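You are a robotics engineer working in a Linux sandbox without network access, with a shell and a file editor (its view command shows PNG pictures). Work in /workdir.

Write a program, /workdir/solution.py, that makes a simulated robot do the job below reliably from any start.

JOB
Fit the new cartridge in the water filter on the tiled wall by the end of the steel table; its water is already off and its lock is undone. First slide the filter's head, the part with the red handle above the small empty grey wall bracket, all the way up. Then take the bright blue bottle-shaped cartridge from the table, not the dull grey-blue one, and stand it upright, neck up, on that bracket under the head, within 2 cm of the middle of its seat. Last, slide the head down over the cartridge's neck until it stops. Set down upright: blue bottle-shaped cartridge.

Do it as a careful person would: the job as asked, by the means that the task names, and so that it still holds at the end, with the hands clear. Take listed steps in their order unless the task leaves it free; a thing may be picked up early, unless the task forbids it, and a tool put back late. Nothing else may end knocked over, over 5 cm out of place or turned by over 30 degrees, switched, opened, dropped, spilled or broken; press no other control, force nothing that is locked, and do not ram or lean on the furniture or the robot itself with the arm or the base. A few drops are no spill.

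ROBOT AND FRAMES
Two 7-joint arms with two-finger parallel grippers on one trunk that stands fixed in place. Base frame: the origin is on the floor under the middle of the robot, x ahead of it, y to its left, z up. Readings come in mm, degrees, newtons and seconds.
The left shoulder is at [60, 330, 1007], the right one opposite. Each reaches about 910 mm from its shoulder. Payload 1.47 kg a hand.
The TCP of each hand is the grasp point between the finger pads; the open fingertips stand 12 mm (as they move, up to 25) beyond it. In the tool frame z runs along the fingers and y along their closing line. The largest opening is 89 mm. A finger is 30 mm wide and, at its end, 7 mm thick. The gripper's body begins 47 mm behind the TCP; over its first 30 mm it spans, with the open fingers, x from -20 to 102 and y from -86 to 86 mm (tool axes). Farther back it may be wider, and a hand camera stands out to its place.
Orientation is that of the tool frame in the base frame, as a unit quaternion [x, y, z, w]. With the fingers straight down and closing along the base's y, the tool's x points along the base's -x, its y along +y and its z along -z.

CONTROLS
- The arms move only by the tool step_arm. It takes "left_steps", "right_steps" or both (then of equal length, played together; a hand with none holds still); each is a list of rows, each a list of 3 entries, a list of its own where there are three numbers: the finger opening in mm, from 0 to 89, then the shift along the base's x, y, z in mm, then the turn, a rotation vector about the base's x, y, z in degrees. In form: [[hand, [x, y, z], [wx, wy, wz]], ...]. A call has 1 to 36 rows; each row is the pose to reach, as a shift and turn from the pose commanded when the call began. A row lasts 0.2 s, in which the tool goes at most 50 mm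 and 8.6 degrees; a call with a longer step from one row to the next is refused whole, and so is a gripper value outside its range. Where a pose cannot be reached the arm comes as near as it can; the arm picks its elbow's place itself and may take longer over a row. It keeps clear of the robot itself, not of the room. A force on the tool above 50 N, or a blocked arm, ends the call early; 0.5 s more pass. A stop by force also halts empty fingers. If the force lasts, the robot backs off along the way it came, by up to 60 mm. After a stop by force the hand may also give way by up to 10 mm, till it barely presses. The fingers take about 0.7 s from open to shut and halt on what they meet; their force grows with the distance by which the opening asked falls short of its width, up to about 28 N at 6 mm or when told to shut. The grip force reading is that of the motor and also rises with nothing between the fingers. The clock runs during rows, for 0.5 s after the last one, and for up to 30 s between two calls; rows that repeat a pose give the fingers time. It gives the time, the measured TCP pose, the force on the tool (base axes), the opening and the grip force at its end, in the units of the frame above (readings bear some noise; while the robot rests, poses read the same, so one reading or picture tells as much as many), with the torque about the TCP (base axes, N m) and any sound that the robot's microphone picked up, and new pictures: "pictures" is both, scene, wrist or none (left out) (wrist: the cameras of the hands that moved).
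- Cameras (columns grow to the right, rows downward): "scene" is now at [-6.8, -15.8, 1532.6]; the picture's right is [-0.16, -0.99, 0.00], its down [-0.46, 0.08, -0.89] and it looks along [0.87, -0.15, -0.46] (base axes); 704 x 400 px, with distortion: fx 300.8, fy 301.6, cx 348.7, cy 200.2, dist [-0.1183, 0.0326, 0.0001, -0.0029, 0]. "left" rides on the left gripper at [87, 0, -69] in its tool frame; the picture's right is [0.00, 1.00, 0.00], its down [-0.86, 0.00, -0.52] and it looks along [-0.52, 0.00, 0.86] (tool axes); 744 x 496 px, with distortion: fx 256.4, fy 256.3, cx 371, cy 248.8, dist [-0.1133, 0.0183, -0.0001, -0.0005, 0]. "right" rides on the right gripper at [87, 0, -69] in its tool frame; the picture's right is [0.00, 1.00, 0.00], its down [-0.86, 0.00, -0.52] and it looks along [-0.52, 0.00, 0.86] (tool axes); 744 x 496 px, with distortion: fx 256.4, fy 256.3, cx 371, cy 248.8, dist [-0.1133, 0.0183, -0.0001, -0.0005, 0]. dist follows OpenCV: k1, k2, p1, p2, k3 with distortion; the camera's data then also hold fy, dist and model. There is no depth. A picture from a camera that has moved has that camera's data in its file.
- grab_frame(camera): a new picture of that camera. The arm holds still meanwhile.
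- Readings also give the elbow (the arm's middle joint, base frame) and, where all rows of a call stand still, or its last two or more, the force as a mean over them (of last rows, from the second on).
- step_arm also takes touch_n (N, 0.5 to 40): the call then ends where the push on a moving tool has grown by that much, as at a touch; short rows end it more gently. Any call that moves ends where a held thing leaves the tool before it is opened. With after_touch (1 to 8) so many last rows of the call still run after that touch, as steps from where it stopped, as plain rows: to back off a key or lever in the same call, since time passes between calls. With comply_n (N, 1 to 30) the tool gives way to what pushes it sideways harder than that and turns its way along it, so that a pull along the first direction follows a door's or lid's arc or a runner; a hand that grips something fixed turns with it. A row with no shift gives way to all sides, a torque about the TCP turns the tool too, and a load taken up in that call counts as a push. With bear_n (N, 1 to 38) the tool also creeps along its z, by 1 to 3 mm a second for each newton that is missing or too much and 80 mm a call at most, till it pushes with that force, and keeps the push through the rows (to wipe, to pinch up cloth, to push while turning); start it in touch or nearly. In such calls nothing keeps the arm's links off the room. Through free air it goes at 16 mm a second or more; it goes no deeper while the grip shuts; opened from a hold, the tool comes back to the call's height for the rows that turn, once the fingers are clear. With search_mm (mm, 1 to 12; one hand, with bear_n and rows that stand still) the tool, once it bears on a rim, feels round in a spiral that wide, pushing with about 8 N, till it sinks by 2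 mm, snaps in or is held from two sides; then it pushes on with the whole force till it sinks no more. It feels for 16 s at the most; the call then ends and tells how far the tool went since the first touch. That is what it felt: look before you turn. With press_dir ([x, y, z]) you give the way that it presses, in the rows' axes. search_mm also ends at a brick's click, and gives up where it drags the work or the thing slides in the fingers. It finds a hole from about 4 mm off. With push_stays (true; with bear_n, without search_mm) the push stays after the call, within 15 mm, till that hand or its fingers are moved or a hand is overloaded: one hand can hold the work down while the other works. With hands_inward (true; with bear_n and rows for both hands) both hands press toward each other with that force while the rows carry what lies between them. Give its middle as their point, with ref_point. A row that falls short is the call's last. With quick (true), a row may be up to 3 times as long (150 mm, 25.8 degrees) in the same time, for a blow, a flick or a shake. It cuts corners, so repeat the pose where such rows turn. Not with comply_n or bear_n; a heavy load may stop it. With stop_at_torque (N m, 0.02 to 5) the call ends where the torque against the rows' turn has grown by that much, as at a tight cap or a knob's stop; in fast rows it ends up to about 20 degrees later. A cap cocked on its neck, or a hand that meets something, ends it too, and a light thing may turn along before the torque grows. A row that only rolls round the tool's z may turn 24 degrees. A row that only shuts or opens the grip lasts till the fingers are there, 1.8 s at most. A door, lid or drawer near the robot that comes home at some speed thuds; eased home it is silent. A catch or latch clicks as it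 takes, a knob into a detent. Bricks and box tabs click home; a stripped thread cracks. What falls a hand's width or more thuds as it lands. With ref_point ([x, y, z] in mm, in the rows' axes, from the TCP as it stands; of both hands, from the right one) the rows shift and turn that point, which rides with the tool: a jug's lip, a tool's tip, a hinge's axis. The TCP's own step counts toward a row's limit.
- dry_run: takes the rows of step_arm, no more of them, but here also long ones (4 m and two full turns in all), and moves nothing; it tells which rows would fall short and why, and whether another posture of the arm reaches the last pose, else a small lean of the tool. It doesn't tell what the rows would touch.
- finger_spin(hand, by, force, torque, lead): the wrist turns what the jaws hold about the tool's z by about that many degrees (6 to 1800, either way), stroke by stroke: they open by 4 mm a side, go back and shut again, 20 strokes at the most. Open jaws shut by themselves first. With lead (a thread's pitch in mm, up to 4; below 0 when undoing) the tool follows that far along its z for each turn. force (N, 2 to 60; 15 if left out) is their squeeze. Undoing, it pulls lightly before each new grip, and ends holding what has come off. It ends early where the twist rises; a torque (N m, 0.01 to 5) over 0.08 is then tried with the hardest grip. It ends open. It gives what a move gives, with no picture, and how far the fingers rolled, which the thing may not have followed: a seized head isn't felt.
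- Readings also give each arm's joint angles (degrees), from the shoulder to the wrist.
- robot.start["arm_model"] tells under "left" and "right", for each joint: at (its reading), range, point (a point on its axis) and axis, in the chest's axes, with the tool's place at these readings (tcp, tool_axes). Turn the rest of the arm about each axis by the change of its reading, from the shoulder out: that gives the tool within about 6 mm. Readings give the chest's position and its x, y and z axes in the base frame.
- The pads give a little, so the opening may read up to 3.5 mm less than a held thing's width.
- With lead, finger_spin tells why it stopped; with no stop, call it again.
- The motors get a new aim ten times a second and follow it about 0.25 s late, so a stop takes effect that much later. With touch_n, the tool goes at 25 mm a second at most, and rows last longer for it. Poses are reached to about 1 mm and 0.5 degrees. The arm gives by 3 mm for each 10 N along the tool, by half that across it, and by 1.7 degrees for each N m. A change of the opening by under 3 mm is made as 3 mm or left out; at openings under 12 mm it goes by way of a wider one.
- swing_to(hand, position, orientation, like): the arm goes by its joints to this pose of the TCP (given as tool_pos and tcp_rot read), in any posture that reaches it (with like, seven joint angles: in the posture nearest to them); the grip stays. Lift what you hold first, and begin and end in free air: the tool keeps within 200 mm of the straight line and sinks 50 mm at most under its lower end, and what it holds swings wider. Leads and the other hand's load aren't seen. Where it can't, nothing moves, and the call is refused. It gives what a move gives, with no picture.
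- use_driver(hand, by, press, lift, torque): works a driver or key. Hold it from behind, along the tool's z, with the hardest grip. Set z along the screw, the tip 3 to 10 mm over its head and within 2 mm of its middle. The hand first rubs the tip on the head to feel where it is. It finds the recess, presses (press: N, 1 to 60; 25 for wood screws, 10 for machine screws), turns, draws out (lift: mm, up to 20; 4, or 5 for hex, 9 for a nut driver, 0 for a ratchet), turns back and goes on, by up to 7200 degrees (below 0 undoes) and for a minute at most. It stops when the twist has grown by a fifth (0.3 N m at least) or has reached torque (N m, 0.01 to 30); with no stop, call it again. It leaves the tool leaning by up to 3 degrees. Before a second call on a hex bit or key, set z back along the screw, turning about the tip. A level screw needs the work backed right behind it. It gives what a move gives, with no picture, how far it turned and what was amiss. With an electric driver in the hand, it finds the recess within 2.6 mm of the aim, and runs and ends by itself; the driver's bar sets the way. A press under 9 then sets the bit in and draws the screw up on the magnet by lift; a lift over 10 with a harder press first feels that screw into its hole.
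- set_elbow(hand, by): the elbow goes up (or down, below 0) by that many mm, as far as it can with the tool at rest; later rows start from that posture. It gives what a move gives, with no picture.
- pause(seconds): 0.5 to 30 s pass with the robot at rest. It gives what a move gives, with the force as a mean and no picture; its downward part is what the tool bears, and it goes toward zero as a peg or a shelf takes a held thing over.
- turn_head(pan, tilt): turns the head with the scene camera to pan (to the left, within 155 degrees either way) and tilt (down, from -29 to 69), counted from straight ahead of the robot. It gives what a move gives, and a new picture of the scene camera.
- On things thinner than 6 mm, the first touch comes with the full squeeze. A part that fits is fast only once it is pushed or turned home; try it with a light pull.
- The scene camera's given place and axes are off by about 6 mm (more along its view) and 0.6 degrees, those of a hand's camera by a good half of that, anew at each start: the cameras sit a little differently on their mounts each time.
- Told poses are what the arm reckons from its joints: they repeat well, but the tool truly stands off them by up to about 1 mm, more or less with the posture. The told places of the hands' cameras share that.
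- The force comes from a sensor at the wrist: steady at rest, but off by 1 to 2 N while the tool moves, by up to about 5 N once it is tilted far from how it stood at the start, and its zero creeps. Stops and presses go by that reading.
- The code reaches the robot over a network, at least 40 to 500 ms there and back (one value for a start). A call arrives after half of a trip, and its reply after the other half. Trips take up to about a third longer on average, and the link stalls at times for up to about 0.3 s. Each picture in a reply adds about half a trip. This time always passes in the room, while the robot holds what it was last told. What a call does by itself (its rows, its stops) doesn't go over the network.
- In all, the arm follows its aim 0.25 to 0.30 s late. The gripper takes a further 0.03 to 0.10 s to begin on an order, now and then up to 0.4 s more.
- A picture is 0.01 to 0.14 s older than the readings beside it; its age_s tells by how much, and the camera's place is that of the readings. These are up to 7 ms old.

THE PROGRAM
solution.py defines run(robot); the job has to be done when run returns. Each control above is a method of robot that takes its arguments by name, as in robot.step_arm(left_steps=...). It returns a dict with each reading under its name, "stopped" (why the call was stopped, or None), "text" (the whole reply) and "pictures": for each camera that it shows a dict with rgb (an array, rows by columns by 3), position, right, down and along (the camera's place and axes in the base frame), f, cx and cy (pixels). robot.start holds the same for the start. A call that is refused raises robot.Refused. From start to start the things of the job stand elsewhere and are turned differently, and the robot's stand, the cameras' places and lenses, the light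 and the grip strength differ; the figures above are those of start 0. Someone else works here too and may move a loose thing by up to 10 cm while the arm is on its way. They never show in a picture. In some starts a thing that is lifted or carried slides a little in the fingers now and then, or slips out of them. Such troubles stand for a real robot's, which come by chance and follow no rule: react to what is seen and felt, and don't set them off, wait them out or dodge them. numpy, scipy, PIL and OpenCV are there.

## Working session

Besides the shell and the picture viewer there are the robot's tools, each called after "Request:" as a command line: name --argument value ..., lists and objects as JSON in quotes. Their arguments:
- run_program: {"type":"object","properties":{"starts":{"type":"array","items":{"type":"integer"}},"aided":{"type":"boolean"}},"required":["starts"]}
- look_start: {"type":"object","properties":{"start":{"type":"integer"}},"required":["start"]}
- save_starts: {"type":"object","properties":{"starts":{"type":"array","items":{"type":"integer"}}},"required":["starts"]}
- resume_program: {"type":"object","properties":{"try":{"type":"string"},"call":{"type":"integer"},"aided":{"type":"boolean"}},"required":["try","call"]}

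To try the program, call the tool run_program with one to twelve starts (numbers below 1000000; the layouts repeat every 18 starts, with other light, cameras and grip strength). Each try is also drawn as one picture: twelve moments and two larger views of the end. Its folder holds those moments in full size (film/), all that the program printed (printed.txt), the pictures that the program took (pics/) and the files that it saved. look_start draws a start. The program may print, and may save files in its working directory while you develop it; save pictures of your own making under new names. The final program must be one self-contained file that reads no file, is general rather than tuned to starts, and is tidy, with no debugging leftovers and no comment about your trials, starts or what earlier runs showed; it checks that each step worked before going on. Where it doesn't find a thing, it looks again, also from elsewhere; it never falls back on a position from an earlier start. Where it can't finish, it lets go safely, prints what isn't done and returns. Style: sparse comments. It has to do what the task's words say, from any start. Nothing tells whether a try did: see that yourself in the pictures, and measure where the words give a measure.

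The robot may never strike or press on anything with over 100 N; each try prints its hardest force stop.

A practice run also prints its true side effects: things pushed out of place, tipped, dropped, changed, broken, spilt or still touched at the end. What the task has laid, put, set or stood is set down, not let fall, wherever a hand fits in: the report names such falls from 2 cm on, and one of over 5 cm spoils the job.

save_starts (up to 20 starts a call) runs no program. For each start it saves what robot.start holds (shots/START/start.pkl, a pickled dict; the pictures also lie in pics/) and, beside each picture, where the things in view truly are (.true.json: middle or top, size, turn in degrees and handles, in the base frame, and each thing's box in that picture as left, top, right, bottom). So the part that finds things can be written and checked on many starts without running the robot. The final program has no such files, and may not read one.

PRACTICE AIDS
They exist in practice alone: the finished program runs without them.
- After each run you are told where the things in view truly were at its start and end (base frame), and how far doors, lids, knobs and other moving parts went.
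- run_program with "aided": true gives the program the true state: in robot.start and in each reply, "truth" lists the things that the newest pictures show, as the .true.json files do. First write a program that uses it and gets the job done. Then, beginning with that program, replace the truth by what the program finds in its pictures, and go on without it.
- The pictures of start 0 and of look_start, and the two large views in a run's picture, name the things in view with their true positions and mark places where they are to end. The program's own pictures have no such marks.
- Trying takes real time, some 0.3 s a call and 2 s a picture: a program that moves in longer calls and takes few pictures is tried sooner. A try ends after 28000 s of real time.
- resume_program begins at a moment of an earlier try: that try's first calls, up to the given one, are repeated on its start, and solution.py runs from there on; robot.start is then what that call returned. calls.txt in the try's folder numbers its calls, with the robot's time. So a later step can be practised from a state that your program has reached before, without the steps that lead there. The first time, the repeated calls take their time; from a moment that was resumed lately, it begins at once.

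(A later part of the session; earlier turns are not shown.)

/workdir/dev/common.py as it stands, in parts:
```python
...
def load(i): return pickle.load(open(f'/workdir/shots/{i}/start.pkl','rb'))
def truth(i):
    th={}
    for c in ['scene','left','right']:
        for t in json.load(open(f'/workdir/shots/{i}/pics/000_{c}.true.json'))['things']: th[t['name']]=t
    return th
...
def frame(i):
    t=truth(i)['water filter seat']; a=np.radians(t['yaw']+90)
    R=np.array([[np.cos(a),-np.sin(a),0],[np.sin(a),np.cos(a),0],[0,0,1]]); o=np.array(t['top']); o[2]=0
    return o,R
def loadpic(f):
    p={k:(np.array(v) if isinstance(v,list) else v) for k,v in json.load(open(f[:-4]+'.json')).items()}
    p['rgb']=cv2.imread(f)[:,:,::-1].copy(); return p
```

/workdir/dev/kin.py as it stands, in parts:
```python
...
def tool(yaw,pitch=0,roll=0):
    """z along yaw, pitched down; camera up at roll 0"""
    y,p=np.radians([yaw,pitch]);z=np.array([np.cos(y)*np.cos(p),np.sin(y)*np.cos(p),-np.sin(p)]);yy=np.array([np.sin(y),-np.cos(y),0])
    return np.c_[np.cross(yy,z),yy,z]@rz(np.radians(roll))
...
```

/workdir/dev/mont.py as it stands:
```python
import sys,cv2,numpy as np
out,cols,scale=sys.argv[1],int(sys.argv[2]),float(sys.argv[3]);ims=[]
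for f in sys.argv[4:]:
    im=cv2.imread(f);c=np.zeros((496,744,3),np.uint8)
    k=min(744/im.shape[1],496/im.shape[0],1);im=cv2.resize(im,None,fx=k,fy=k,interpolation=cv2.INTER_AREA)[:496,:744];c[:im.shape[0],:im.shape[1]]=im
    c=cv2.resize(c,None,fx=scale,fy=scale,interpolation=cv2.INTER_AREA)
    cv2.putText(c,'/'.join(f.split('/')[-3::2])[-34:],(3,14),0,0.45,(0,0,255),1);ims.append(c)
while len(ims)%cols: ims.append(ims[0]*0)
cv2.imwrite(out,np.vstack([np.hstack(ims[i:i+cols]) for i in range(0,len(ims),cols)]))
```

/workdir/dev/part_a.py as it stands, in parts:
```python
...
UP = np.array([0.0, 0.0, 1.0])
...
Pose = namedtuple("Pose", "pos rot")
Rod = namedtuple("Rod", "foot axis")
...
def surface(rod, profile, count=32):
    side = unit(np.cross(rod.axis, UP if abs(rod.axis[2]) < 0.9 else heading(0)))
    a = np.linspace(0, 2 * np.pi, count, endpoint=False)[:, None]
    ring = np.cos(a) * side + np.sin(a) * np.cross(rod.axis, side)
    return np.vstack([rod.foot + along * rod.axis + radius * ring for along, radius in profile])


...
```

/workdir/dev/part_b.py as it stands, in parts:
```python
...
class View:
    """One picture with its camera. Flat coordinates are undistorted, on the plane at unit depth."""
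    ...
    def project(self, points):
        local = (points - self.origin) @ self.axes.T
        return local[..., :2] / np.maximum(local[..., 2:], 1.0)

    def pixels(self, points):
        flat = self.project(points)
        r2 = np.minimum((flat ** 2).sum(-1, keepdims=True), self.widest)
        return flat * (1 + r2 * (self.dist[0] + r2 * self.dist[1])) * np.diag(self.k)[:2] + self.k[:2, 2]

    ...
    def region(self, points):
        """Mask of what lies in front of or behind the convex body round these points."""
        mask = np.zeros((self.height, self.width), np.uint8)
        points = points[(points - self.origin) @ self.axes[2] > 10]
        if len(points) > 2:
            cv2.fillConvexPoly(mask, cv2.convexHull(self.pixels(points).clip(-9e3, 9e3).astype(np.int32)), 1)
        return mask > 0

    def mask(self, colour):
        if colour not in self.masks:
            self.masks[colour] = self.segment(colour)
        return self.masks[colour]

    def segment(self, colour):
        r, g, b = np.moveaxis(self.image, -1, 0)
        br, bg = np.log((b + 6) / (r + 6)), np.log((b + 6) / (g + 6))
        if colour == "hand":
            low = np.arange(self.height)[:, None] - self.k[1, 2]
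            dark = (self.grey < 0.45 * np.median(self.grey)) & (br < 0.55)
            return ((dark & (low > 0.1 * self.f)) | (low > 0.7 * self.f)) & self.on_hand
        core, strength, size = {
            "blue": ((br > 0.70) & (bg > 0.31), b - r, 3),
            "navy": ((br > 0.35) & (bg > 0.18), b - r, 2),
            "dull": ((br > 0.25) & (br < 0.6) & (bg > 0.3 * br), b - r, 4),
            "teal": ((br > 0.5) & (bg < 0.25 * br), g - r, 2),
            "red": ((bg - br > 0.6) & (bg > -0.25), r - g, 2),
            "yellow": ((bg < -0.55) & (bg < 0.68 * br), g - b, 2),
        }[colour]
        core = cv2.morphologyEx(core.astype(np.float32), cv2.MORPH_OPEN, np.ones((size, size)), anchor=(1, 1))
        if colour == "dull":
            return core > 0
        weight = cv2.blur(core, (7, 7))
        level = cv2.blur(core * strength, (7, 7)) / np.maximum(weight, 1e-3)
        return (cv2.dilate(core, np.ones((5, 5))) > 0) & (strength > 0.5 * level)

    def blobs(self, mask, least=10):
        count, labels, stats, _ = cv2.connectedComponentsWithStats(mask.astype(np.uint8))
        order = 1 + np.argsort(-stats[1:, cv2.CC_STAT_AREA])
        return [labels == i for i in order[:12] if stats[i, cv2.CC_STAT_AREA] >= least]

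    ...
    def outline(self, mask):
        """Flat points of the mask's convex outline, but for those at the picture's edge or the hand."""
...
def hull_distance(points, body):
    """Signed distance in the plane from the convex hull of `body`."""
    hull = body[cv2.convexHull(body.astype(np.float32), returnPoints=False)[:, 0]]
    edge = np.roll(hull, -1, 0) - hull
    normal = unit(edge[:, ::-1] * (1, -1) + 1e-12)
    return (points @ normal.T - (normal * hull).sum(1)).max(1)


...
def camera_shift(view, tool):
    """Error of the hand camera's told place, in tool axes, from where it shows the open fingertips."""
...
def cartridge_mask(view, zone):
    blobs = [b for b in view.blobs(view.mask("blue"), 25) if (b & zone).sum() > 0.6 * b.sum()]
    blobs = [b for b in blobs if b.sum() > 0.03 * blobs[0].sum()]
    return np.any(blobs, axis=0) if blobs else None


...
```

View /workdir/start0/pics/000_scene.png

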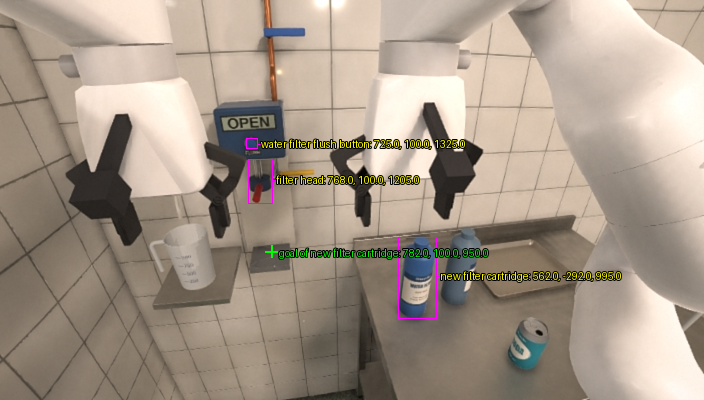

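```bash
cd /workdir; ls runs/004_start0/pics | tr '\n' ' '; cat runs/004_start0/printed.txt | cut -c1-200 | head -50; cat dev/x2.py; python3 dev/mont.py /tmp/m.png 2 0.8 runs/004_start0/pics/01[2346]_right.png
```

```text
000_left.json 000_left.png 000_right.json 000_right.png 000_scene.json 000_scene.png 005_left.json 005_left.png 007_left.json 007_left.png 013_right.json 013_right.png 013_scene.json 013_scene.png 014_right.json 014_right.png 014_scene.json 014_scene.png 015_right.json 015_right.png 016_right.json 016_right.png 017_right.json 017_right.png 019_right.json 019_right.png 019_scene.json 019_scene.png 020_scene.json 020_scene.png   want [  0. -10.   0.  60.   0.  60.   0.]
swing t 3.5 p [531.2, 330.5, 1571.1] q [0, -10, 0, 60, 0, 60, 0] F [0.2, 0.0, 0.4] M [-0.01, 0.08, 0.0] w 88.8 0.1 
move t 5.8 p [560.0, 199.4, 1450.1] q [5, -2, 16, 59, -15, 76, 18] F [0.5, -0.1, 0.3] M [0.02, 0.09, 0.01] w 88.8 0.0 
move t 9.6 p [520.5, 200.0, 1450.1] q [-7, 26, -20, 39, 104, 122, -66] F [0.2, 0.0, -1.0] M [-0.14, 0.01, -0.03] w 88.8 0.0 
move t 10.9 p [506.5, 201.9, 1449.7] q [-12, 38, -12, 26, 114, 126, -58] F [0.2, 0.2, -0.9] M [-0.13, 0.03, -0.02] w 88.8 0.1 
move t 12.7 p [501.1, 202.4, 1437.6] q [-12, 44, -17, 17, 123, 129, -55] F [0.5, 0.4, -0.5] M [-0.06, 0.01, -0.07] w 88.8 0.0 
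  want [  0. -10.   0.  60.   0.  60.   0.]
swing t 17.1 p [531.4, 329.8, 1571.3] q [2, -10, -2, 60, -1, 60, 0] F [0.3, 0.0, 0.2] M [-0.01, 0.05, 0.01] w 88.8 0.0 
{'stopped': None, 'text': "right hand would fall short: row 1, 2, 3 (row 1: the arm would meet the robot's body; short by 50.0 mm and 0.0 degrees; no clear posture reaches the last pose from here)", '
  want [  0. -10.   0. 100.   0.   0.   0.]
REFUSED it found no way there; nothing moved
  want [ 13. -39. -17. 163. -18. -30.   4.]
swing t 22.1 p [492.9, -303.9, 1185.5] q [85, -65, -39, 154, 58, -59, -88] F [-0.1, -3.3, 1.0] M [0.01, 0.12, 0.47] w 88.8 0.0 
move t 24.5 p [494.3, -305.1, 1037.0] q [94, -74, -76, 170, 18, -73, -77] F [-0.5, -3.2, 1.0] M [0.0, 0.13, 0.46] w 88.8 0.2 
move t 27.6 p [561.2, -290.9, 1029.8] q [105, -73, -84, 157, 13, -71, -77] F [-0.4, -3.0, 0.9] M [0.0, 0.12, 0.42] w 88.8 0.1 
move t 29.7 p [561.8, -291.7, 1029.6] q [106, -72, -84, 157, 13, -72, -77] F [-2.0, -2.1, 0.8] M [0.08, 0.1, 0.45] w 75.1 28.0 
move t 31.9 p [562.3, -292.3, 1059.9] q [103, -69, -77, 156, 20, -68, -77] F [-0.5, -3.1, -8.3] M [0.01, 0.06, 0.45] w 75.1 27.8 
move t 34.2 p [561.9, -291.8, 1140.1] q [98, -63, -61, 150, 38, -61, -81] F [-0.5, -3.4, -7.9] M [0.0, 0.13, 0.48] w 75.1 28.0 
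move t 39.0 p [622.7, 41.8, 1144.7] q [171, -49, -98, 105, 38, -67, -74] F [0.2, -3.3, -8.0] M [-0.01, 0.11, 0.47] w 75.1 27.7 
[{'name': 'new filter cartridge', 'centre': [623.0, 42.0, 1111.0], 'size': [76.0, 76.0, 230.0], 'yaw': -75.0, 'tilt': 0, 'foot_top_z': [996.0, 1226.0]}]
dict_keys(['stopped', 'text', 'clock', 'left_tool_pos', 'left_tcp_rot', 'left_force', 'left_moment', 'left_grip_width', 'left_grip_force', 'left_joint angles', 'left_elbow', 'right_tool_pos', 'right_t
move t 41.9 p [623.1, 41.8, 1144.9] q [171, -49, -98, 105, 38, -67, -74] F [0.0, -3.2, -7.9] M [-0.02, 0.12, 0.45] w 75.1 27.7 
clock: 41.9
left_tool_pos: [531.6, 329.8, 1571.3]
left_tcp_rot: [0.82, -0.002, 0.573, 0.0]
left_force: [0.3, 0.2, 0.5]
left_mean force: [0.21, 0.17, 0.43]
left_moment: [-0.01, 0.09, -0.03]
left_grip_width: 88.8
left_grip_force: 0.0
left_joint angles: [2.4, -9.8, -1.8, 59.6, -0.7, 60.2, 0.1]
left_elbow: [61.9, 332.0, 1305.0]
right_tool_pos: [623.1, 41.8, 1144.9]
right_tcp_rot: [0.726, 0.125, 0.666, -0.118]
right_force: [0.0, -3.2, -7.9]
right_mean force: [-0.04, -3.2, -7.99]
right_moment: [-0.02, 0.12, 0.45]
right_grip_width: 75.1
right_grip_force: 27.7
right_joint angles: [171.2, -48.8, -98.3, 105.3, 37.7, -67.3, -74.1]
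right_elbow: [290.9, -313.0, 1194.1]
right joints allow a turn about the tool's z of: [280.0, -110.0]
chest position: [0.4, -0.0, 1007.1]
chest axes: [[1.0, 0.0, -0.0002], [0.0, 1.0, 0.0], [0.0002, 0.0, 1.0]]
head pan, tilt: [-0.1, 30.0]
def run(robot):
    x=X(robot);h='right'
    x.swing('left',*fk('left',[0,-10,0,60,0,60,0])[:2],like=[0,-10,0,60,0,60,0])
    x.move('left',[560,200,1450],tool(0,40))
    x.move('left',[520,200,1450],tool(-100,10))
    x.move('left',[480,200,1450],tool(-140,-10),pictures='wrist')
    x.move('left',[480,200,1350],tool(-140,10),pictures='wrist')
    x.swing('left',*fk('left',[0,-10,0,60,0,60,0])[:2],like=[0,-10,0,60,0,60,0])
    print(robot.dry_run(right_steps=[[89,[-300,130,0],[0,0,0]],[89,[-400,130,100],[0,0,0]],[89,[900,130,100],[0,0,0]]]))
    R=tool(10,5)
    x.swing(h,*fk(h,[0,-10,0,100,0,0,0])[:2],like=[0,-10,0,100,0,0,0])
    g=np.array([562,-292,1030.])
    x.swing(h,g-R[:,2]*70+[0,0,150],R,like=[0,0,0,150,0,-60,0])
    x.move(h,g-R[:,2]*70,R,pictures='both')
    x.move(h,g,R,v=10,pictures='both')
    x.move(h,g,R,w=0,hold=3,pictures='wrist')
    x.move(h,g+[0,0,30],R,w=0,v=10,hold=3,pictures='wrist')
    x.move(h,g+[0,0,110],R,w=0,v=20,hold=3,pictures='wrist')
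    R=tool(20,5);g=np.array([782,100,1100.])
    x.move(h,g-R[:,2]*170+[0,0,30],R,w=0,v=20,hold=3,pictures='both');print([t for t in x.s['truth'] if 'cartr' in t['name']])
    x.s=robot.turn_head(pan=0,tilt=30);print(x.s.keys())
    x.move(h,g-R[:,2]*170+[0,0,30],R,w=0,v=20,hold=3,touch_n=4);print(x.s['text'])
```

View /tmp/m.png

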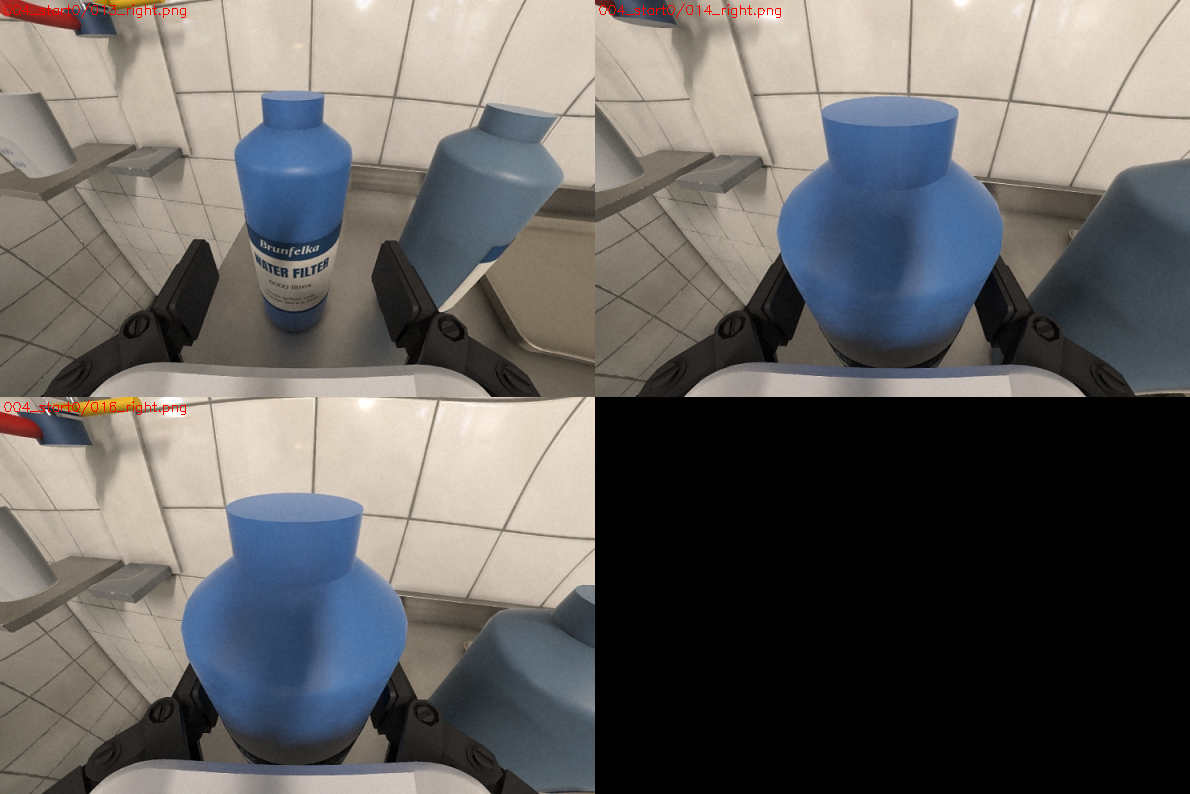

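```bash
cd /workdir; cat runs/004_start0/pics/013_right.json; cat runs/004_start0/calls.txt | cut -c1-150 | head -30; ls runs/004_start0; ls runs/003_start0/pics | tr '\n' ' '; cat runs/003_start0/printed.txt | cut -c1-220 | head -30
```

```text
{"position": [432.9, -316.2, 1129.1], "right": [0.1724, -0.985, -0.0021], "down": [-0.5811, -0.1, -0.8077], "along": [0.7953, 0.1405, -0.5896], "f": 256.4, "cx": 371.0, "cy": 248.8, "fy": 256.3, "dist": [-0.1133, 0.0183, -0.0001, -0.0005, 0], "model": "radial", "age_s": 0.033}1 3.5 s swing_to
2 5.8 s step_arm
3 9.6 s step_arm
4 10.9 s step_arm
5 12.7 s step_arm
6 17.1 s swing_to
7 17.2 s dry_run
8 22.1 s swing_to
9 24.5 s step_arm
10 27.6 s step_arm
11 29.7 s step_arm
12 31.9 s step_arm
13 34.2 s step_arm
14 39.0 s step_arm
15 40.3 s turn_head
16 41.9 s step_arm
calls.txt
film
film.png
pics
printed.txt
solution.py
000_left.json 000_left.png 000_right.json 000_right.png 000_scene.json 000_scene.png 004_left.json 004_left.png 005_left.json 005_left.png 005_scene.json 005_scene.png 006_left.json 006_left.png 007_left.json 007_left.png 008_left.json 008_left.png 009_left.json 009_left.png 011_left.json 011_left.png 013_left.json 013_left.png 015_left.json 015_left.png 015_scene.json 015_scene.png 024_left.json 024_left.png 024_scene.json 024_scene.png 025_left.json 025_left.png 025_scene.json 025_scene.png 026_left.json 026_left.png 027_left.json 027_left.png move t 2.7 p [250.3, -399.9, 1379.9] q [51, -18, -33, 47, -18, 147, -176] F [0.2, 0.5, 0.0] M [-0.04, 0.01, 0.01] w 88.8 0.2 
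  want [-29. -46.  47. 144.   8.  -7.  24.]
swing t 6.7 p [520.3, 149.9, 1229.8] q [-30, -46, 48, 144, 12, -7, 21] F [0.4, 0.3, 0.5] M [-0.01, 0.1, -0.05] w 88.8 0.0 
clock: 6.7
left_tool_pos: [520.3, 149.9, 1229.8]
left_tcp_rot: [0.766, 0.0, 0.643, -0.001]
left_force: [0.4, 0.3, 0.5]
left_moment: [-0.01, 0.1, -0.05]
left_grip_width: 88.8
left_grip_force: 0.0
left_joint angles: [-29.5, -46.2, 47.9, 144.1, 12.5, -6.6, 20.7]
left_elbow: [-84.0, 204.1, 1235.1]
right_tool_pos: [250.1, -400.3, 1379.7]
right_tcp_rot: [0.0, 1.0, 0.001, -0.001]
right_force: [0.1, -0.2, 0.0]
right_moment: [0.04, 0.01, -0.01]
right_grip_width: 88.8
right_grip_force: 0.1
right_joint angles: [50.9, -18.5, -33.1, 46.9, -18.4, 147.4, -176.5]
right_elbow: [50.0, -388.2, 1298.9]
chest position: [0.2, -0.0, 1007.1]
chest axes: [[1.0, 0.0, 0.0], [0.0, 1.0, 0.0], [0.0, 0.0, 1.0]]
head pan, tilt: [-9.4, 27.7]
dict_keys(['stopped', 'text', 'taken', 'truth', 'pictures']) taken
move t 8.4 p [619.7, 100.4, 1197.3] q [-69, -48, 82, 130, 14, -26, 34] F [0.3, 0.1, 0.2] M [-0.01, 0.05, -0.03] w 88.8 0.0 
move t 9.6 p [660.0, 98.9, 1196.9] q [-79, -47, 88, 123, 13, -26, 35] F [0.0, -0.1, 0.3] M [0.0, 0.06, 0.0] w 88.8 0.1 
move t 11.0 p [620.4, 101.2, 1129.7] q [-74, -53, 91, 134, 19, -33, 38] F [0.1, -0.1, 0.5] M [-0.01, 0.09, 0.0] w 88.8 0.1 
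move t 12.8 p [639.5, 178.7, 1129.7] q [-119, -30, 108, 127, -35, -72, 47] F [0.6, -0.1, 0.5] M [0.04, 0.04, -0.03] w 88.8 0.0 
move t 15.6 p [640.1, 1.2, 1130.8] q [-83, -97, 72, 95, 32, 39, 59] F [0.2, 0.0, 0.5] M [-0.04, 0.07, -0.01] w 88.8 0.0 
move t 17.5 p [619.8, 99.3, 1030.2] q [-82, -61, 106, 135, 30, -42, 40] F [0.3, 0.0, 0.5] M [-0.01, 0.08, -0.01] w 88.8 0.1 
```

```bash
cd /workdir/dev; cat > p1.py <<'EOF'
from common import *
exec(open('part_a.py').read()+open('part_b.py').read())
np.set_printoptions(precision=1,suppress=True,linewidth=170)
CAM=np.array([[0,1,0],[-.857,0,-.515],[-.515,0,.857]])
Vs=[]
for n in (13,14):
    v=View(loadpic(f'../runs/004_start0/pics/0{n}_right.png'),True)
    R=(np.linalg.inv(CAM)@v.axes).T; R=Rotation.from_matrix(R).as_matrix(); tool=Pose(v.origin-R@[87,0,-69],R)
    print(tool.pos,camera_shift(v,tool))
    z=v.region(surface(Rod(np.array([562,-292,880.]),UP),((-30,50),(250,50))))
    m=cartridge_mask(v,z);Vs.append((v,v.outline(m),R,m))
def prof(x): return ((0,x[0]),(4,38),(x[1],38),(x[2],x[3]),(230,x[4]))
def res(x):
    out=[]
    for v,o,R,m in Vs:
        body=surface(Rod(np.array([562,-292,880.])-R@x[5:8],UP),prof(x),64)
        out.append(hull_distance(o,v.project(body))*v.f+.5)
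    return np.concatenate(out+[(x[:5]-x0[:5])*.01])
x0=np.array([34,193,200,30,18,0,0,0.])
r=least_squares(res,x0,loss='cauchy');print(r.x,np.median(np.abs(r.fun)),np.mean(np.abs(r.fun)<1))
ims=[]
for v,o,R,m in Vs:
    im=v.rgb[:,:,::-1].copy();im[m]=im[m]//2+(0,60,0)
    for p in v.pixels(surface(Rod(np.array([562,-292,880.])-R@r.x[5:8],UP),prof(r.x),64)): cv2.circle(im,tuple(int(a) for a in p),1,(0,0,255),-1)
    for p in o*np.diag(v.k)[:2]*(1+(o**2).sum(1,keepdims=True)*v.dist[0])+v.k[:2,2]: cv2.circle(im,tuple(int(a) for a in p),1,(0,255,255),-1)
    ims.append(cv2.resize(im[80:,180:560],None,fx=1.7,fy=1.7))
cv2.imwrite('/tmp/m.png',np.hstack(ims))
EOF
python3 p1.py
```

```text
[ 492.9 -305.5 1036.3] [-3.   1.   6.9]
[ 559.8 -291.4 1029.1] None
[ 34.  202.  200.   30.   19.5   4.5   1.4   3.9] 1.8849047164213864 0.3522727272727273
```

View /tmp/m.png

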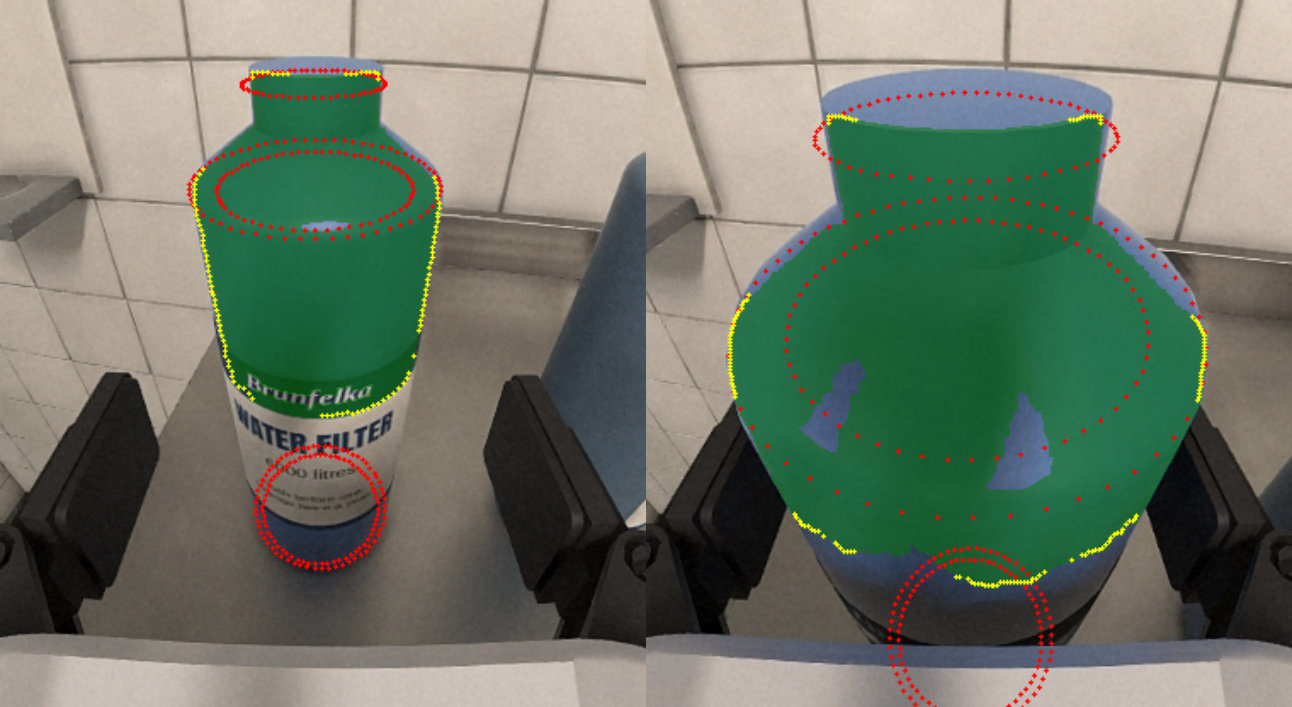

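```bash
cd /workdir/dev; cat > p2.py <<'EOF'
from common import *
exec(open('part_a.py').read()+open('part_b.py').read())
np.set_printoptions(precision=2,suppress=True,linewidth=170)
def show(v,pts):
    for n,(u,w) in pts.items():
        r,g,b=v.image[w-1:w+2,u-1:u+2].mean((0,1));br,bg=np.log((b+6)/(r+6)),np.log((b+6)/(g+6))
        print(f'{n:12s}',np.round([r,g,b]),'br %.2f bg %.2f  ratio %.2f  (b-g)/(b-r) %.2f'%(br,bg,bg/br,(b-g)/(b-r)))
v=View(loadpic('../runs/004_start0/pics/013_right.png'),True)
show(v,dict(top=(366,119),neck=(366,145),body=(366,250),foot=(368,402),sh=(312,172),dulltop=(650,138),dullneck=(645,160),dullbody=(610,260),dullsh=(670,195),dullband=(618,315),table=(320,400),table2=(450,250),refl=(370,425),wall=(200,100),head=(120,30),bracket=(180,200)))
v=View(loadpic('../runs/004_start0/pics/014_right.png'),True)
show(v,dict(top=(366,138),neck=(366,190),body=(366,300),low=(366,425),sh=(470,230),dullbody=(680,330),dullsh=(700,215)))
ims=[]
for f in ['../runs/004_start0/pics/013_right.png','../runs/004_start0/pics/014_right.png']:
    v=View(loadpic(f),True);r,g,b=np.moveaxis(v.image,-1,0);br,bg=np.log((b+6)/(r+6)),np.log((b+6)/(g+6))
    a=cv2.applyColorMap((br*200).clip(0,255).astype(np.uint8),cv2.COLORMAP_TURBO)
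    c=cv2.applyColorMap((((b-g)/np.maximum(b-r,1))*255*(br>.15)).clip(0,255).astype(np.uint8),cv2.COLORMAP_TURBO)
    ims.append(np.hstack([a,c]))
cv2.imwrite('/tmp/m.png',cv2.resize(np.vstack(ims),None,fx=.8,fy=.8))
EOF
python3 p2.py
```

```text
top          [123. 144. 188.] br 0.41 bg 0.25  ratio 0.62  (b-g)/(b-r) 0.67
neck         [ 65. 102. 161.] br 0.85 bg 0.44  ratio 0.51  (b-g)/(b-r) 0.62
body         [ 48.  83. 136.] br 0.96 bg 0.46  ratio 0.48  (b-g)/(b-r) 0.60
foot         [33. 41. 58.] br 0.50 bg 0.30  ratio 0.60  (b-g)/(b-r) 0.66
sh           [ 76. 111. 164.] br 0.74 bg 0.38  ratio 0.51  (b-g)/(b-r) 0.60
dulltop      [153. 165. 178.] br 0.15 bg 0.07  ratio 0.49  (b-g)/(b-r) 0.51
dullneck     [ 87. 107. 131.] br 0.38 bg 0.19  ratio 0.49  (b-g)/(b-r) 0.54
dullbody     [ 83. 103. 126.] br 0.40 bg 0.19  ratio 0.48  (b-g)/(b-r) 0.53
dullsh       [105. 127. 149.] br 0.33 bg 0.15  ratio 0.46  (b-g)/(b-r) 0.50
dullband     [41. 65. 97.] br 0.79 bg 0.38  ratio 0.48  (b-g)/(b-r) 0.57
table        [92. 90. 87.] br -0.05 bg -0.03  ratio 0.47  (b-g)/(b-r) 0.47
table2       [118. 115. 109.] br -0.07 bg -0.05  ratio 0.67  (b-g)/(b-r) 0.66
refl         [52. 55. 62.] br 0.16 bg 0.11  ratio 0.66  (b-g)/(b-r) 0.68
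wall         [189. 188. 185.] br -0.02 bg -0.02  ratio 0.81  (b-g)/(b-r) 0.81
head         [53. 68. 93.] br 0.52 bg 0.30  ratio 0.56  (b-g)/(b-r) 0.63
bracket      [119. 120. 121.] br 0.02 bg 0.01  ratio 0.58  (b-g)/(b-r) 0.59
top          [112. 139. 184.] br 0.48 bg 0.27  ratio 0.57  (b-g)/(b-r) 0.63
neck         [ 60.  94. 151.] br 0.87 bg 0.45  ratio 0.51  (b-g)/(b-r) 0.62
body         [ 39.  63. 103.] br 0.88 bg 0.45  ratio 0.51  (b-g)/(b-r) 0.62
low          [40. 55. 80.] br 0.62 bg 0.35  ratio 0.55  (b-g)/(b-r) 0.63
sh           [ 94. 122. 168.] br 0.56 bg 0.31  ratio 0.56  (b-g)/(b-r) 0.63
dullbody     [52. 67. 82.] br 0.41 bg 0.19  ratio 0.45  (b-g)/(b-r) 0.50
dullsh       [ 86. 100. 115.] br 0.27 bg 0.14  ratio 0.50  (b-g)/(b-r) 0.53
```

View /tmp/m.png

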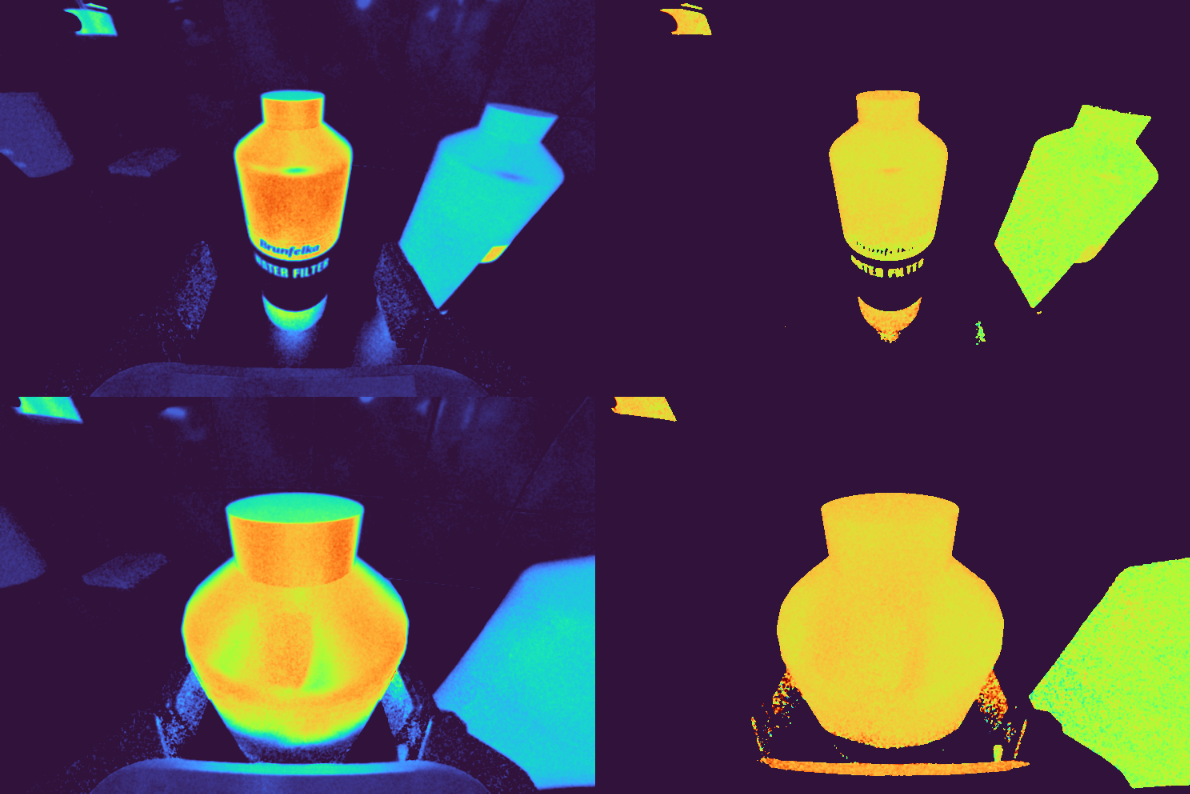

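```bash
cd /workdir/dev; python3 - <<'EOF'
s=open('part_b.py').read()
old=s[s.index("        if colour == \"dull\":\n            return core > 0"):s.index("        weight = cv2.blur(core, (7, 7))")]
new='''        if colour == "dull":
            return core > 0
        if colour == "blue" and core.any():
            # Gloss and shade pale the blue but keep its hue, which the dull cartridge doesn't share.
            hue = cv2.blur(b - g, (3, 3)) / np.maximum(cv2.blur(b - r, (3, 3)), 1)
            pale = (br > 0.3) & (b - r > 20) & (hue > np.median(hue[core > 0]) - 0.04)
            pale = cv2.morphologyEx((pale & ~self.mask("hand")).astype(np.uint8), cv2.MORPH_OPEN, np.ones((3, 3)))
            labels = cv2.connectedComponents(pale | (core > 0))[1]
            core = np.isin(labels, labels[core > 0]).astype(np.float32)
'''
s=s.replace(old,new)
open('part_b.py','w').write(s)
EOF
sed -i 's/x0=np.array(\[34,193,200,30,18,0,0,0.\])/x0=np.array([34,190,198,35,18,0,0,0.])/' p1.py; python3 p1.py
```

```text
[ 492.9 -305.5 1036.3] [-3.   1.   6.9]
[ 559.8 -291.4 1029.1] None
[ 34.  185.5 198.3  37.7  17.9   0.1   1.4   5. ] 0.5386875984343684 0.7074074074074074
```

View /tmp/m.png

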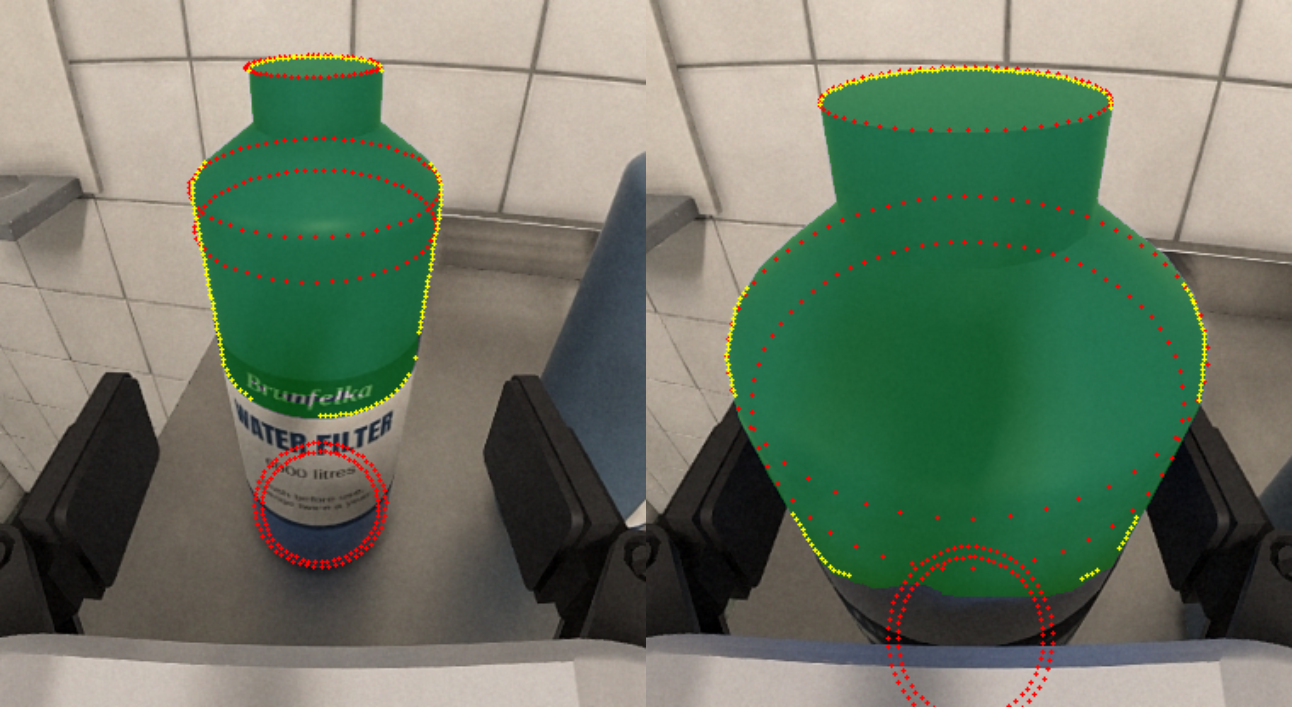

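```bash
cd /workdir; sed -n 30,80p runs/003_start0/printed.txt | cut -c1-200; tail -22 runs/003_start0/solution.py; cd dev; python3 - <<'EOF'
from common import *
for i in range(18):
    s=load(i);o,R=frame(i)
    print(i,np.round(s['left_tool_pos']),np.round(s['right_tool_pos']),s['head pan, tilt'],o[:2],round(np.degrees(np.arctan2(R[1,0],R[0,0]))))
EOF
```

```text
move t 17.5 p [619.8, 99.3, 1030.2] q [-82, -61, 106, 135, 30, -42, 40] F [0.3, 0.0, 0.5] M [-0.01, 0.08, -0.01] w 88.8 0.1 
move t 19.5 p [620.3, 100.5, 1197.0] q [-68, -46, 83, 130, 20, -26, 28] F [0.5, 0.2, 0.9] M [-0.01, 0.13, -0.04] w 88.8 0.1 
move t 21.4 p [709.6, 99.5, 1196.7] q [-92, -45, 98, 112, 15, -25, 32] F [0.1, 0.2, 0.7] M [-0.01, 0.1, -0.04] w 50.1 0.0 
move t 23.3 p [709.7, 100.1, 1196.4] q [-92, -45, 98, 112, 15, -25, 32] F [-2.9, -0.3, 0.4] M [0.23, 0.07, -0.11] w 20.0 28.4 
move t 24.5 p [709.9, 100.3, 1197.0] q [-92, -44, 98, 112, 14, -24, 31] F [-1.2, 1.5, -19.2] M [-0.15, 0.46, 0.13] w 20.0 27.7 
move t 25.6 p [709.9, 100.3, 1208.6] q [-91, -43, 97, 111, 13, -22, 30] F [0.9, 1.0, -21.8] M [-0.02, 0.66, 0.11] w 20.0 28.0 
move t 26.7 p [710.0, 100.1, 1218.6] q [-91, -42, 96, 110, 13, -20, 30] F [-2.6, 0.4, -22.7] M [0.01, 0.61, 0.21] w 20.0 27.7 
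move t 27.8 p [710.0, 100.1, 1228.5] q [-90, -41, 96, 110, 12, -19, 29] F [-2.9, -0.4, -22.6] M [0.04, 0.62, 0.22] w 20.0 28.0 
move t 28.8 p [709.9, 100.1, 1238.9] q [-90, -40, 95, 109, 12, -18, 29] F [-1.8, 0.9, -22.8] M [-0.1, 0.62, -0.01] w 20.0 28.1 
move t 29.9 p [710.1, 100.3, 1248.9] q [-90, -40, 94, 108, 11, -17, 28] F [-2.3, 0.3, -22.4] M [-0.07, 0.62, -0.2] w 20.0 27.7 
move t 31.0 p [710.0, 100.4, 1258.1] q [-90, -39, 94, 107, 11, -15, 28] F [-3.6, -0.3, -23.9] M [0.08, 0.62, 0.13] w 20.0 27.8 
clock: 31.0
left_tool_pos: [710.0, 100.4, 1258.1]
left_tcp_rot: [0.719, -0.003, 0.695, 0.0]
left_force: [-3.6, -0.3, -23.9]
left_moment: [0.08, 0.62, 0.13]
left_grip_width: 20.0
left_grip_force: 27.8
left_joint angles: [-89.7, -38.7, 94.0, 106.6, 10.9, -15.2, 28.1]
left_elbow: [110.9, 144.0, 1233.1]
right_tool_pos: [250.6, -399.9, 1379.7]
right_tcp_rot: [0.0, 1.0, 0.001, -0.001]
right_force: [0.0, -0.2, 0.0]
right_moment: [0.03, -0.01, -0.01]
right_grip_width: 88.8
right_grip_force: 0.1
right_joint angles: [50.9, -18.4, -33.2, 46.9, -18.4, 147.4, -176.5]
right_elbow: [50.0, -388.1, 1299.0]
left joints allow a turn about the tool's z of: [360.0, -230.0]
chest position: [0.6, 0.1, 1007.1]
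chest axes: [[1.0, 0.0, -0.0004], [0.0, 1.0, -0.0001], [0.0004, 0.0001, 1.0]]
head pan, tilt: [-9.4, 27.7]
move t 33.2 p [709.5, 100.1, 1258.2] q [-90, -38, 94, 106, 11, -15, 28] F [0.0, -0.1, 0.5] M [0.0, 0.09, 0.01] w 50.4 0.1 
move t 35.0 p [620.7, 101.0, 1239.0] q [-67, -45, 79, 127, 17, -24, 28] F [0.2, -0.2, 0.4] M [-0.01, 0.08, 0.03] w 88.8 0.1 
[{'name': 'filter head', 'centre': [768.0, 100.0, 1265.0], 'handles': [[710.0, 100.0, 1257.0]], 'moves': 'slides', 'axis': [0.0, 0.0, 1.0], 'now': 60.0, 'shut_open': [0.0, 60.0]}, {'name': 'new filter
move t 36.9 p [639.7, 177.3, 1179.6] q [-118, -15, 111, 126, -41, -59, 42] F [0.4, -0.2, 0.2] M [0.02, 0.04, -0.04] w 88.8 0.1 
move t 38.6 p [621.4, 103.6, 1130.9] q [-77, -41, 100, 132, 34, -38, 15] F [0.9, 0.6, 0.5] M [0.0, 0.08, -0.05] w 88.8 0.0 
[{'name': 'filter head', 'centre': [768.0, 100.0, 1265.0], 'handles': [[710.0, 100.0, 1257.0]], 'moves': 'slides', 'axis': [0.0, 0.0, 1.0], 'now': 60.0, 'shut_open': [0.0, 60.0]}, {'name': 'new filter
        r=s.r.grab_frame(camera=c);return r
def run(robot):
    x=X(robot);h='left'
    x.move('right',[250,-400,1380])
    x.swing(h,[520,150,1230],tool(0,10),like=[20,10,0,115,0,-45,0]);print(x.s['text'])
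    r=x.pic(h);print(r.keys(),r['text'])
    x.move(h,[620,100,1197],tool(0,0),pictures='both')
    x.move(h,[660,100,1197],tool(0,0),pictures='wrist')
    x.move(h,[620,100,1130],tool(0,0),pictures='wrist')
    x.move(h,[640,180,1130],tool(-30,0),pictures='wrist')
    x.move(h,[640,0,1130],tool(30,0),pictures='wrist')
    x.move(h,[620,100,1030],tool(0,0),pictures='wrist')
    x.move(h,[620,100,1197],tool(0,0))
    x.move(h,[710,100,1197],tool(0,0),w=50,v=15,pictures='wrist')
    x.move(h,[710,100,1197],w=0,hold=3,pictures='both')
    for k in range(7):
        p,R=x.pose(h);x.move(h,p+[0,0,10],w=0,v=5,touch_n=25,hold=0)
    print(x.s['text'])
    p,R=x.pose(h);x.move(h,p,w=50,hold=3,pictures='both')
    x.move(h,[620,100,1230],tool(0,0),pictures='both');print(x.s.get('truth'))
    x.move(h,[640,180,1180],tool(-30,0),pictures='wrist')
    x.move(h,[620,100,1130],tool(0,0),pictures='wrist');print(x.s.get('truth'))
0 [ 295.  126. 1360.] [ 292. -130. 1361.] [-9.4, 27.7] [782. 100.] 0
1 [ 152.  608. 1361.] [ 327. -330. 1229.] [10.8, 28.7] [624. 553.] 45
2 [ 152.  609. 1361.] [ 327. -329. 1229.] [24.7, 29.9] [624. 624.] 45
3 [ 299.  114. 1361.] [ 288. -142. 1361.] [-9.7, 38.9] [882.  50.] 0
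4 [ 153.  609. 1361.] [ 327. -330. 1230.] [16.6, 34.0] [588. 659.] 45
5 [ 153.  608. 1361.] [ 327. -330. 1229.] [21.9, 32.6] [694. 624.] 45
6 [ 326.  330. 1230.] [ 293. -131. 1361.] [-20.7, 40.7] [832.  50.] 0
7 [ 327.  330. 1229.] [ 274. -166. 1360.] [-12.6, 30.1] [732.  50.] 0
8 [ 328.  330. 1229.] [ 300. -112. 1360.] [-2.2, 43.0] [782. 100.] 0
9 [ 327.  330. 1229.] [ 264. -180. 1361.] [-26.0, 28.8] [882.   0.] 0
10 [ 327.  330. 1229.] [ 272. -169. 1361.] [-9.0, 39.4] [882.   0.] 0
11 [ 174.  269. 1361.] [ 328. -330. 1230.] [8.2, 24.8] [659. 588.] 45
12 [ 299.  116. 1361.] [ 297. -121. 1361.] [0.8, 39.6] [832.  50.] 0
13 [ 153.  608. 1361.] [ 327. -330. 1229.] [29.1, 29.5] [659. 588.] 45Traceback (most recent call last):
  File "<stdin>", line 3, in <module>
  File "/workdir/dev/common.py", line 18, in frame
    t=truth(i)['water filter seat']; a=np.radians(t['yaw']+90)
      ~~~~~~~~^^^^^^^^^^^^^^^^^^^^^
KeyError: 'water filter seat'
```

```bash
cd /workdir/dev; python3 - <<'EOF'
from common import *
for i in range(14,18):
    s=load(i)
    print(i,np.round(s['left_tool_pos']),np.round(s['right_tool_pos']),s['head pan, tilt'],{k:v.get('centre',v.get('top')) for k,v in truth(i).items()})
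print(load(6)['left_joint angles'],load(6)['left_tcp_rot'],load(1)['left_joint angles'])
EOF
python3 mont.py /tmp/m.png 2 0.9 ../shots/14/pics/000_scene.png ../shots/14/pics/000_left.png ../shots/3/pics/000_scene.png ../shots/17/pics/000_scene.png
```

```text
14 [ 182.  263. 1361.] [ 327. -330. 1230.] [27.7, 27.1] {'new filter cartridge': [687.0, 27.0, 995.0]}
15 [ 327.  330. 1230.] [ 278. -160. 1361.] [-16.6, 29.3] {'filter head': [818.0, 0.0, 1205.0], 'new filter cartridge': [541.0, -379.0, 995.0], 'water filter seat': [832.0, 0.0, 950.0]}
16 [ 152.  609. 1361.] [ 327. -330. 1230.] [24.5, 32.2] {'filter head': [649.0, 649.0, 1205.0], 'new filter cartridge': [771.0, 71.0, 995.0], 'water filter seat': [659.0, 659.0, 950.0]}
17 [ 327.  330. 1230.] [ 279. -158. 1361.] [-16.1, 19.7] {'filter head': [868.0, 50.0, 1205.0], 'new filter cartridge': [757.0, -301.0, 995.0], 'water filter seat': [882.0, 50.0, 950.0]}
[-55.6, -38.6, 27.0, 99.3, 18.1, 115.1, 153.9] [0.001, 1.0, 0.0, -0.001] [-69.6, -1.2, -1.9, 43.0, 0.0, 138.2, 108.4]
```

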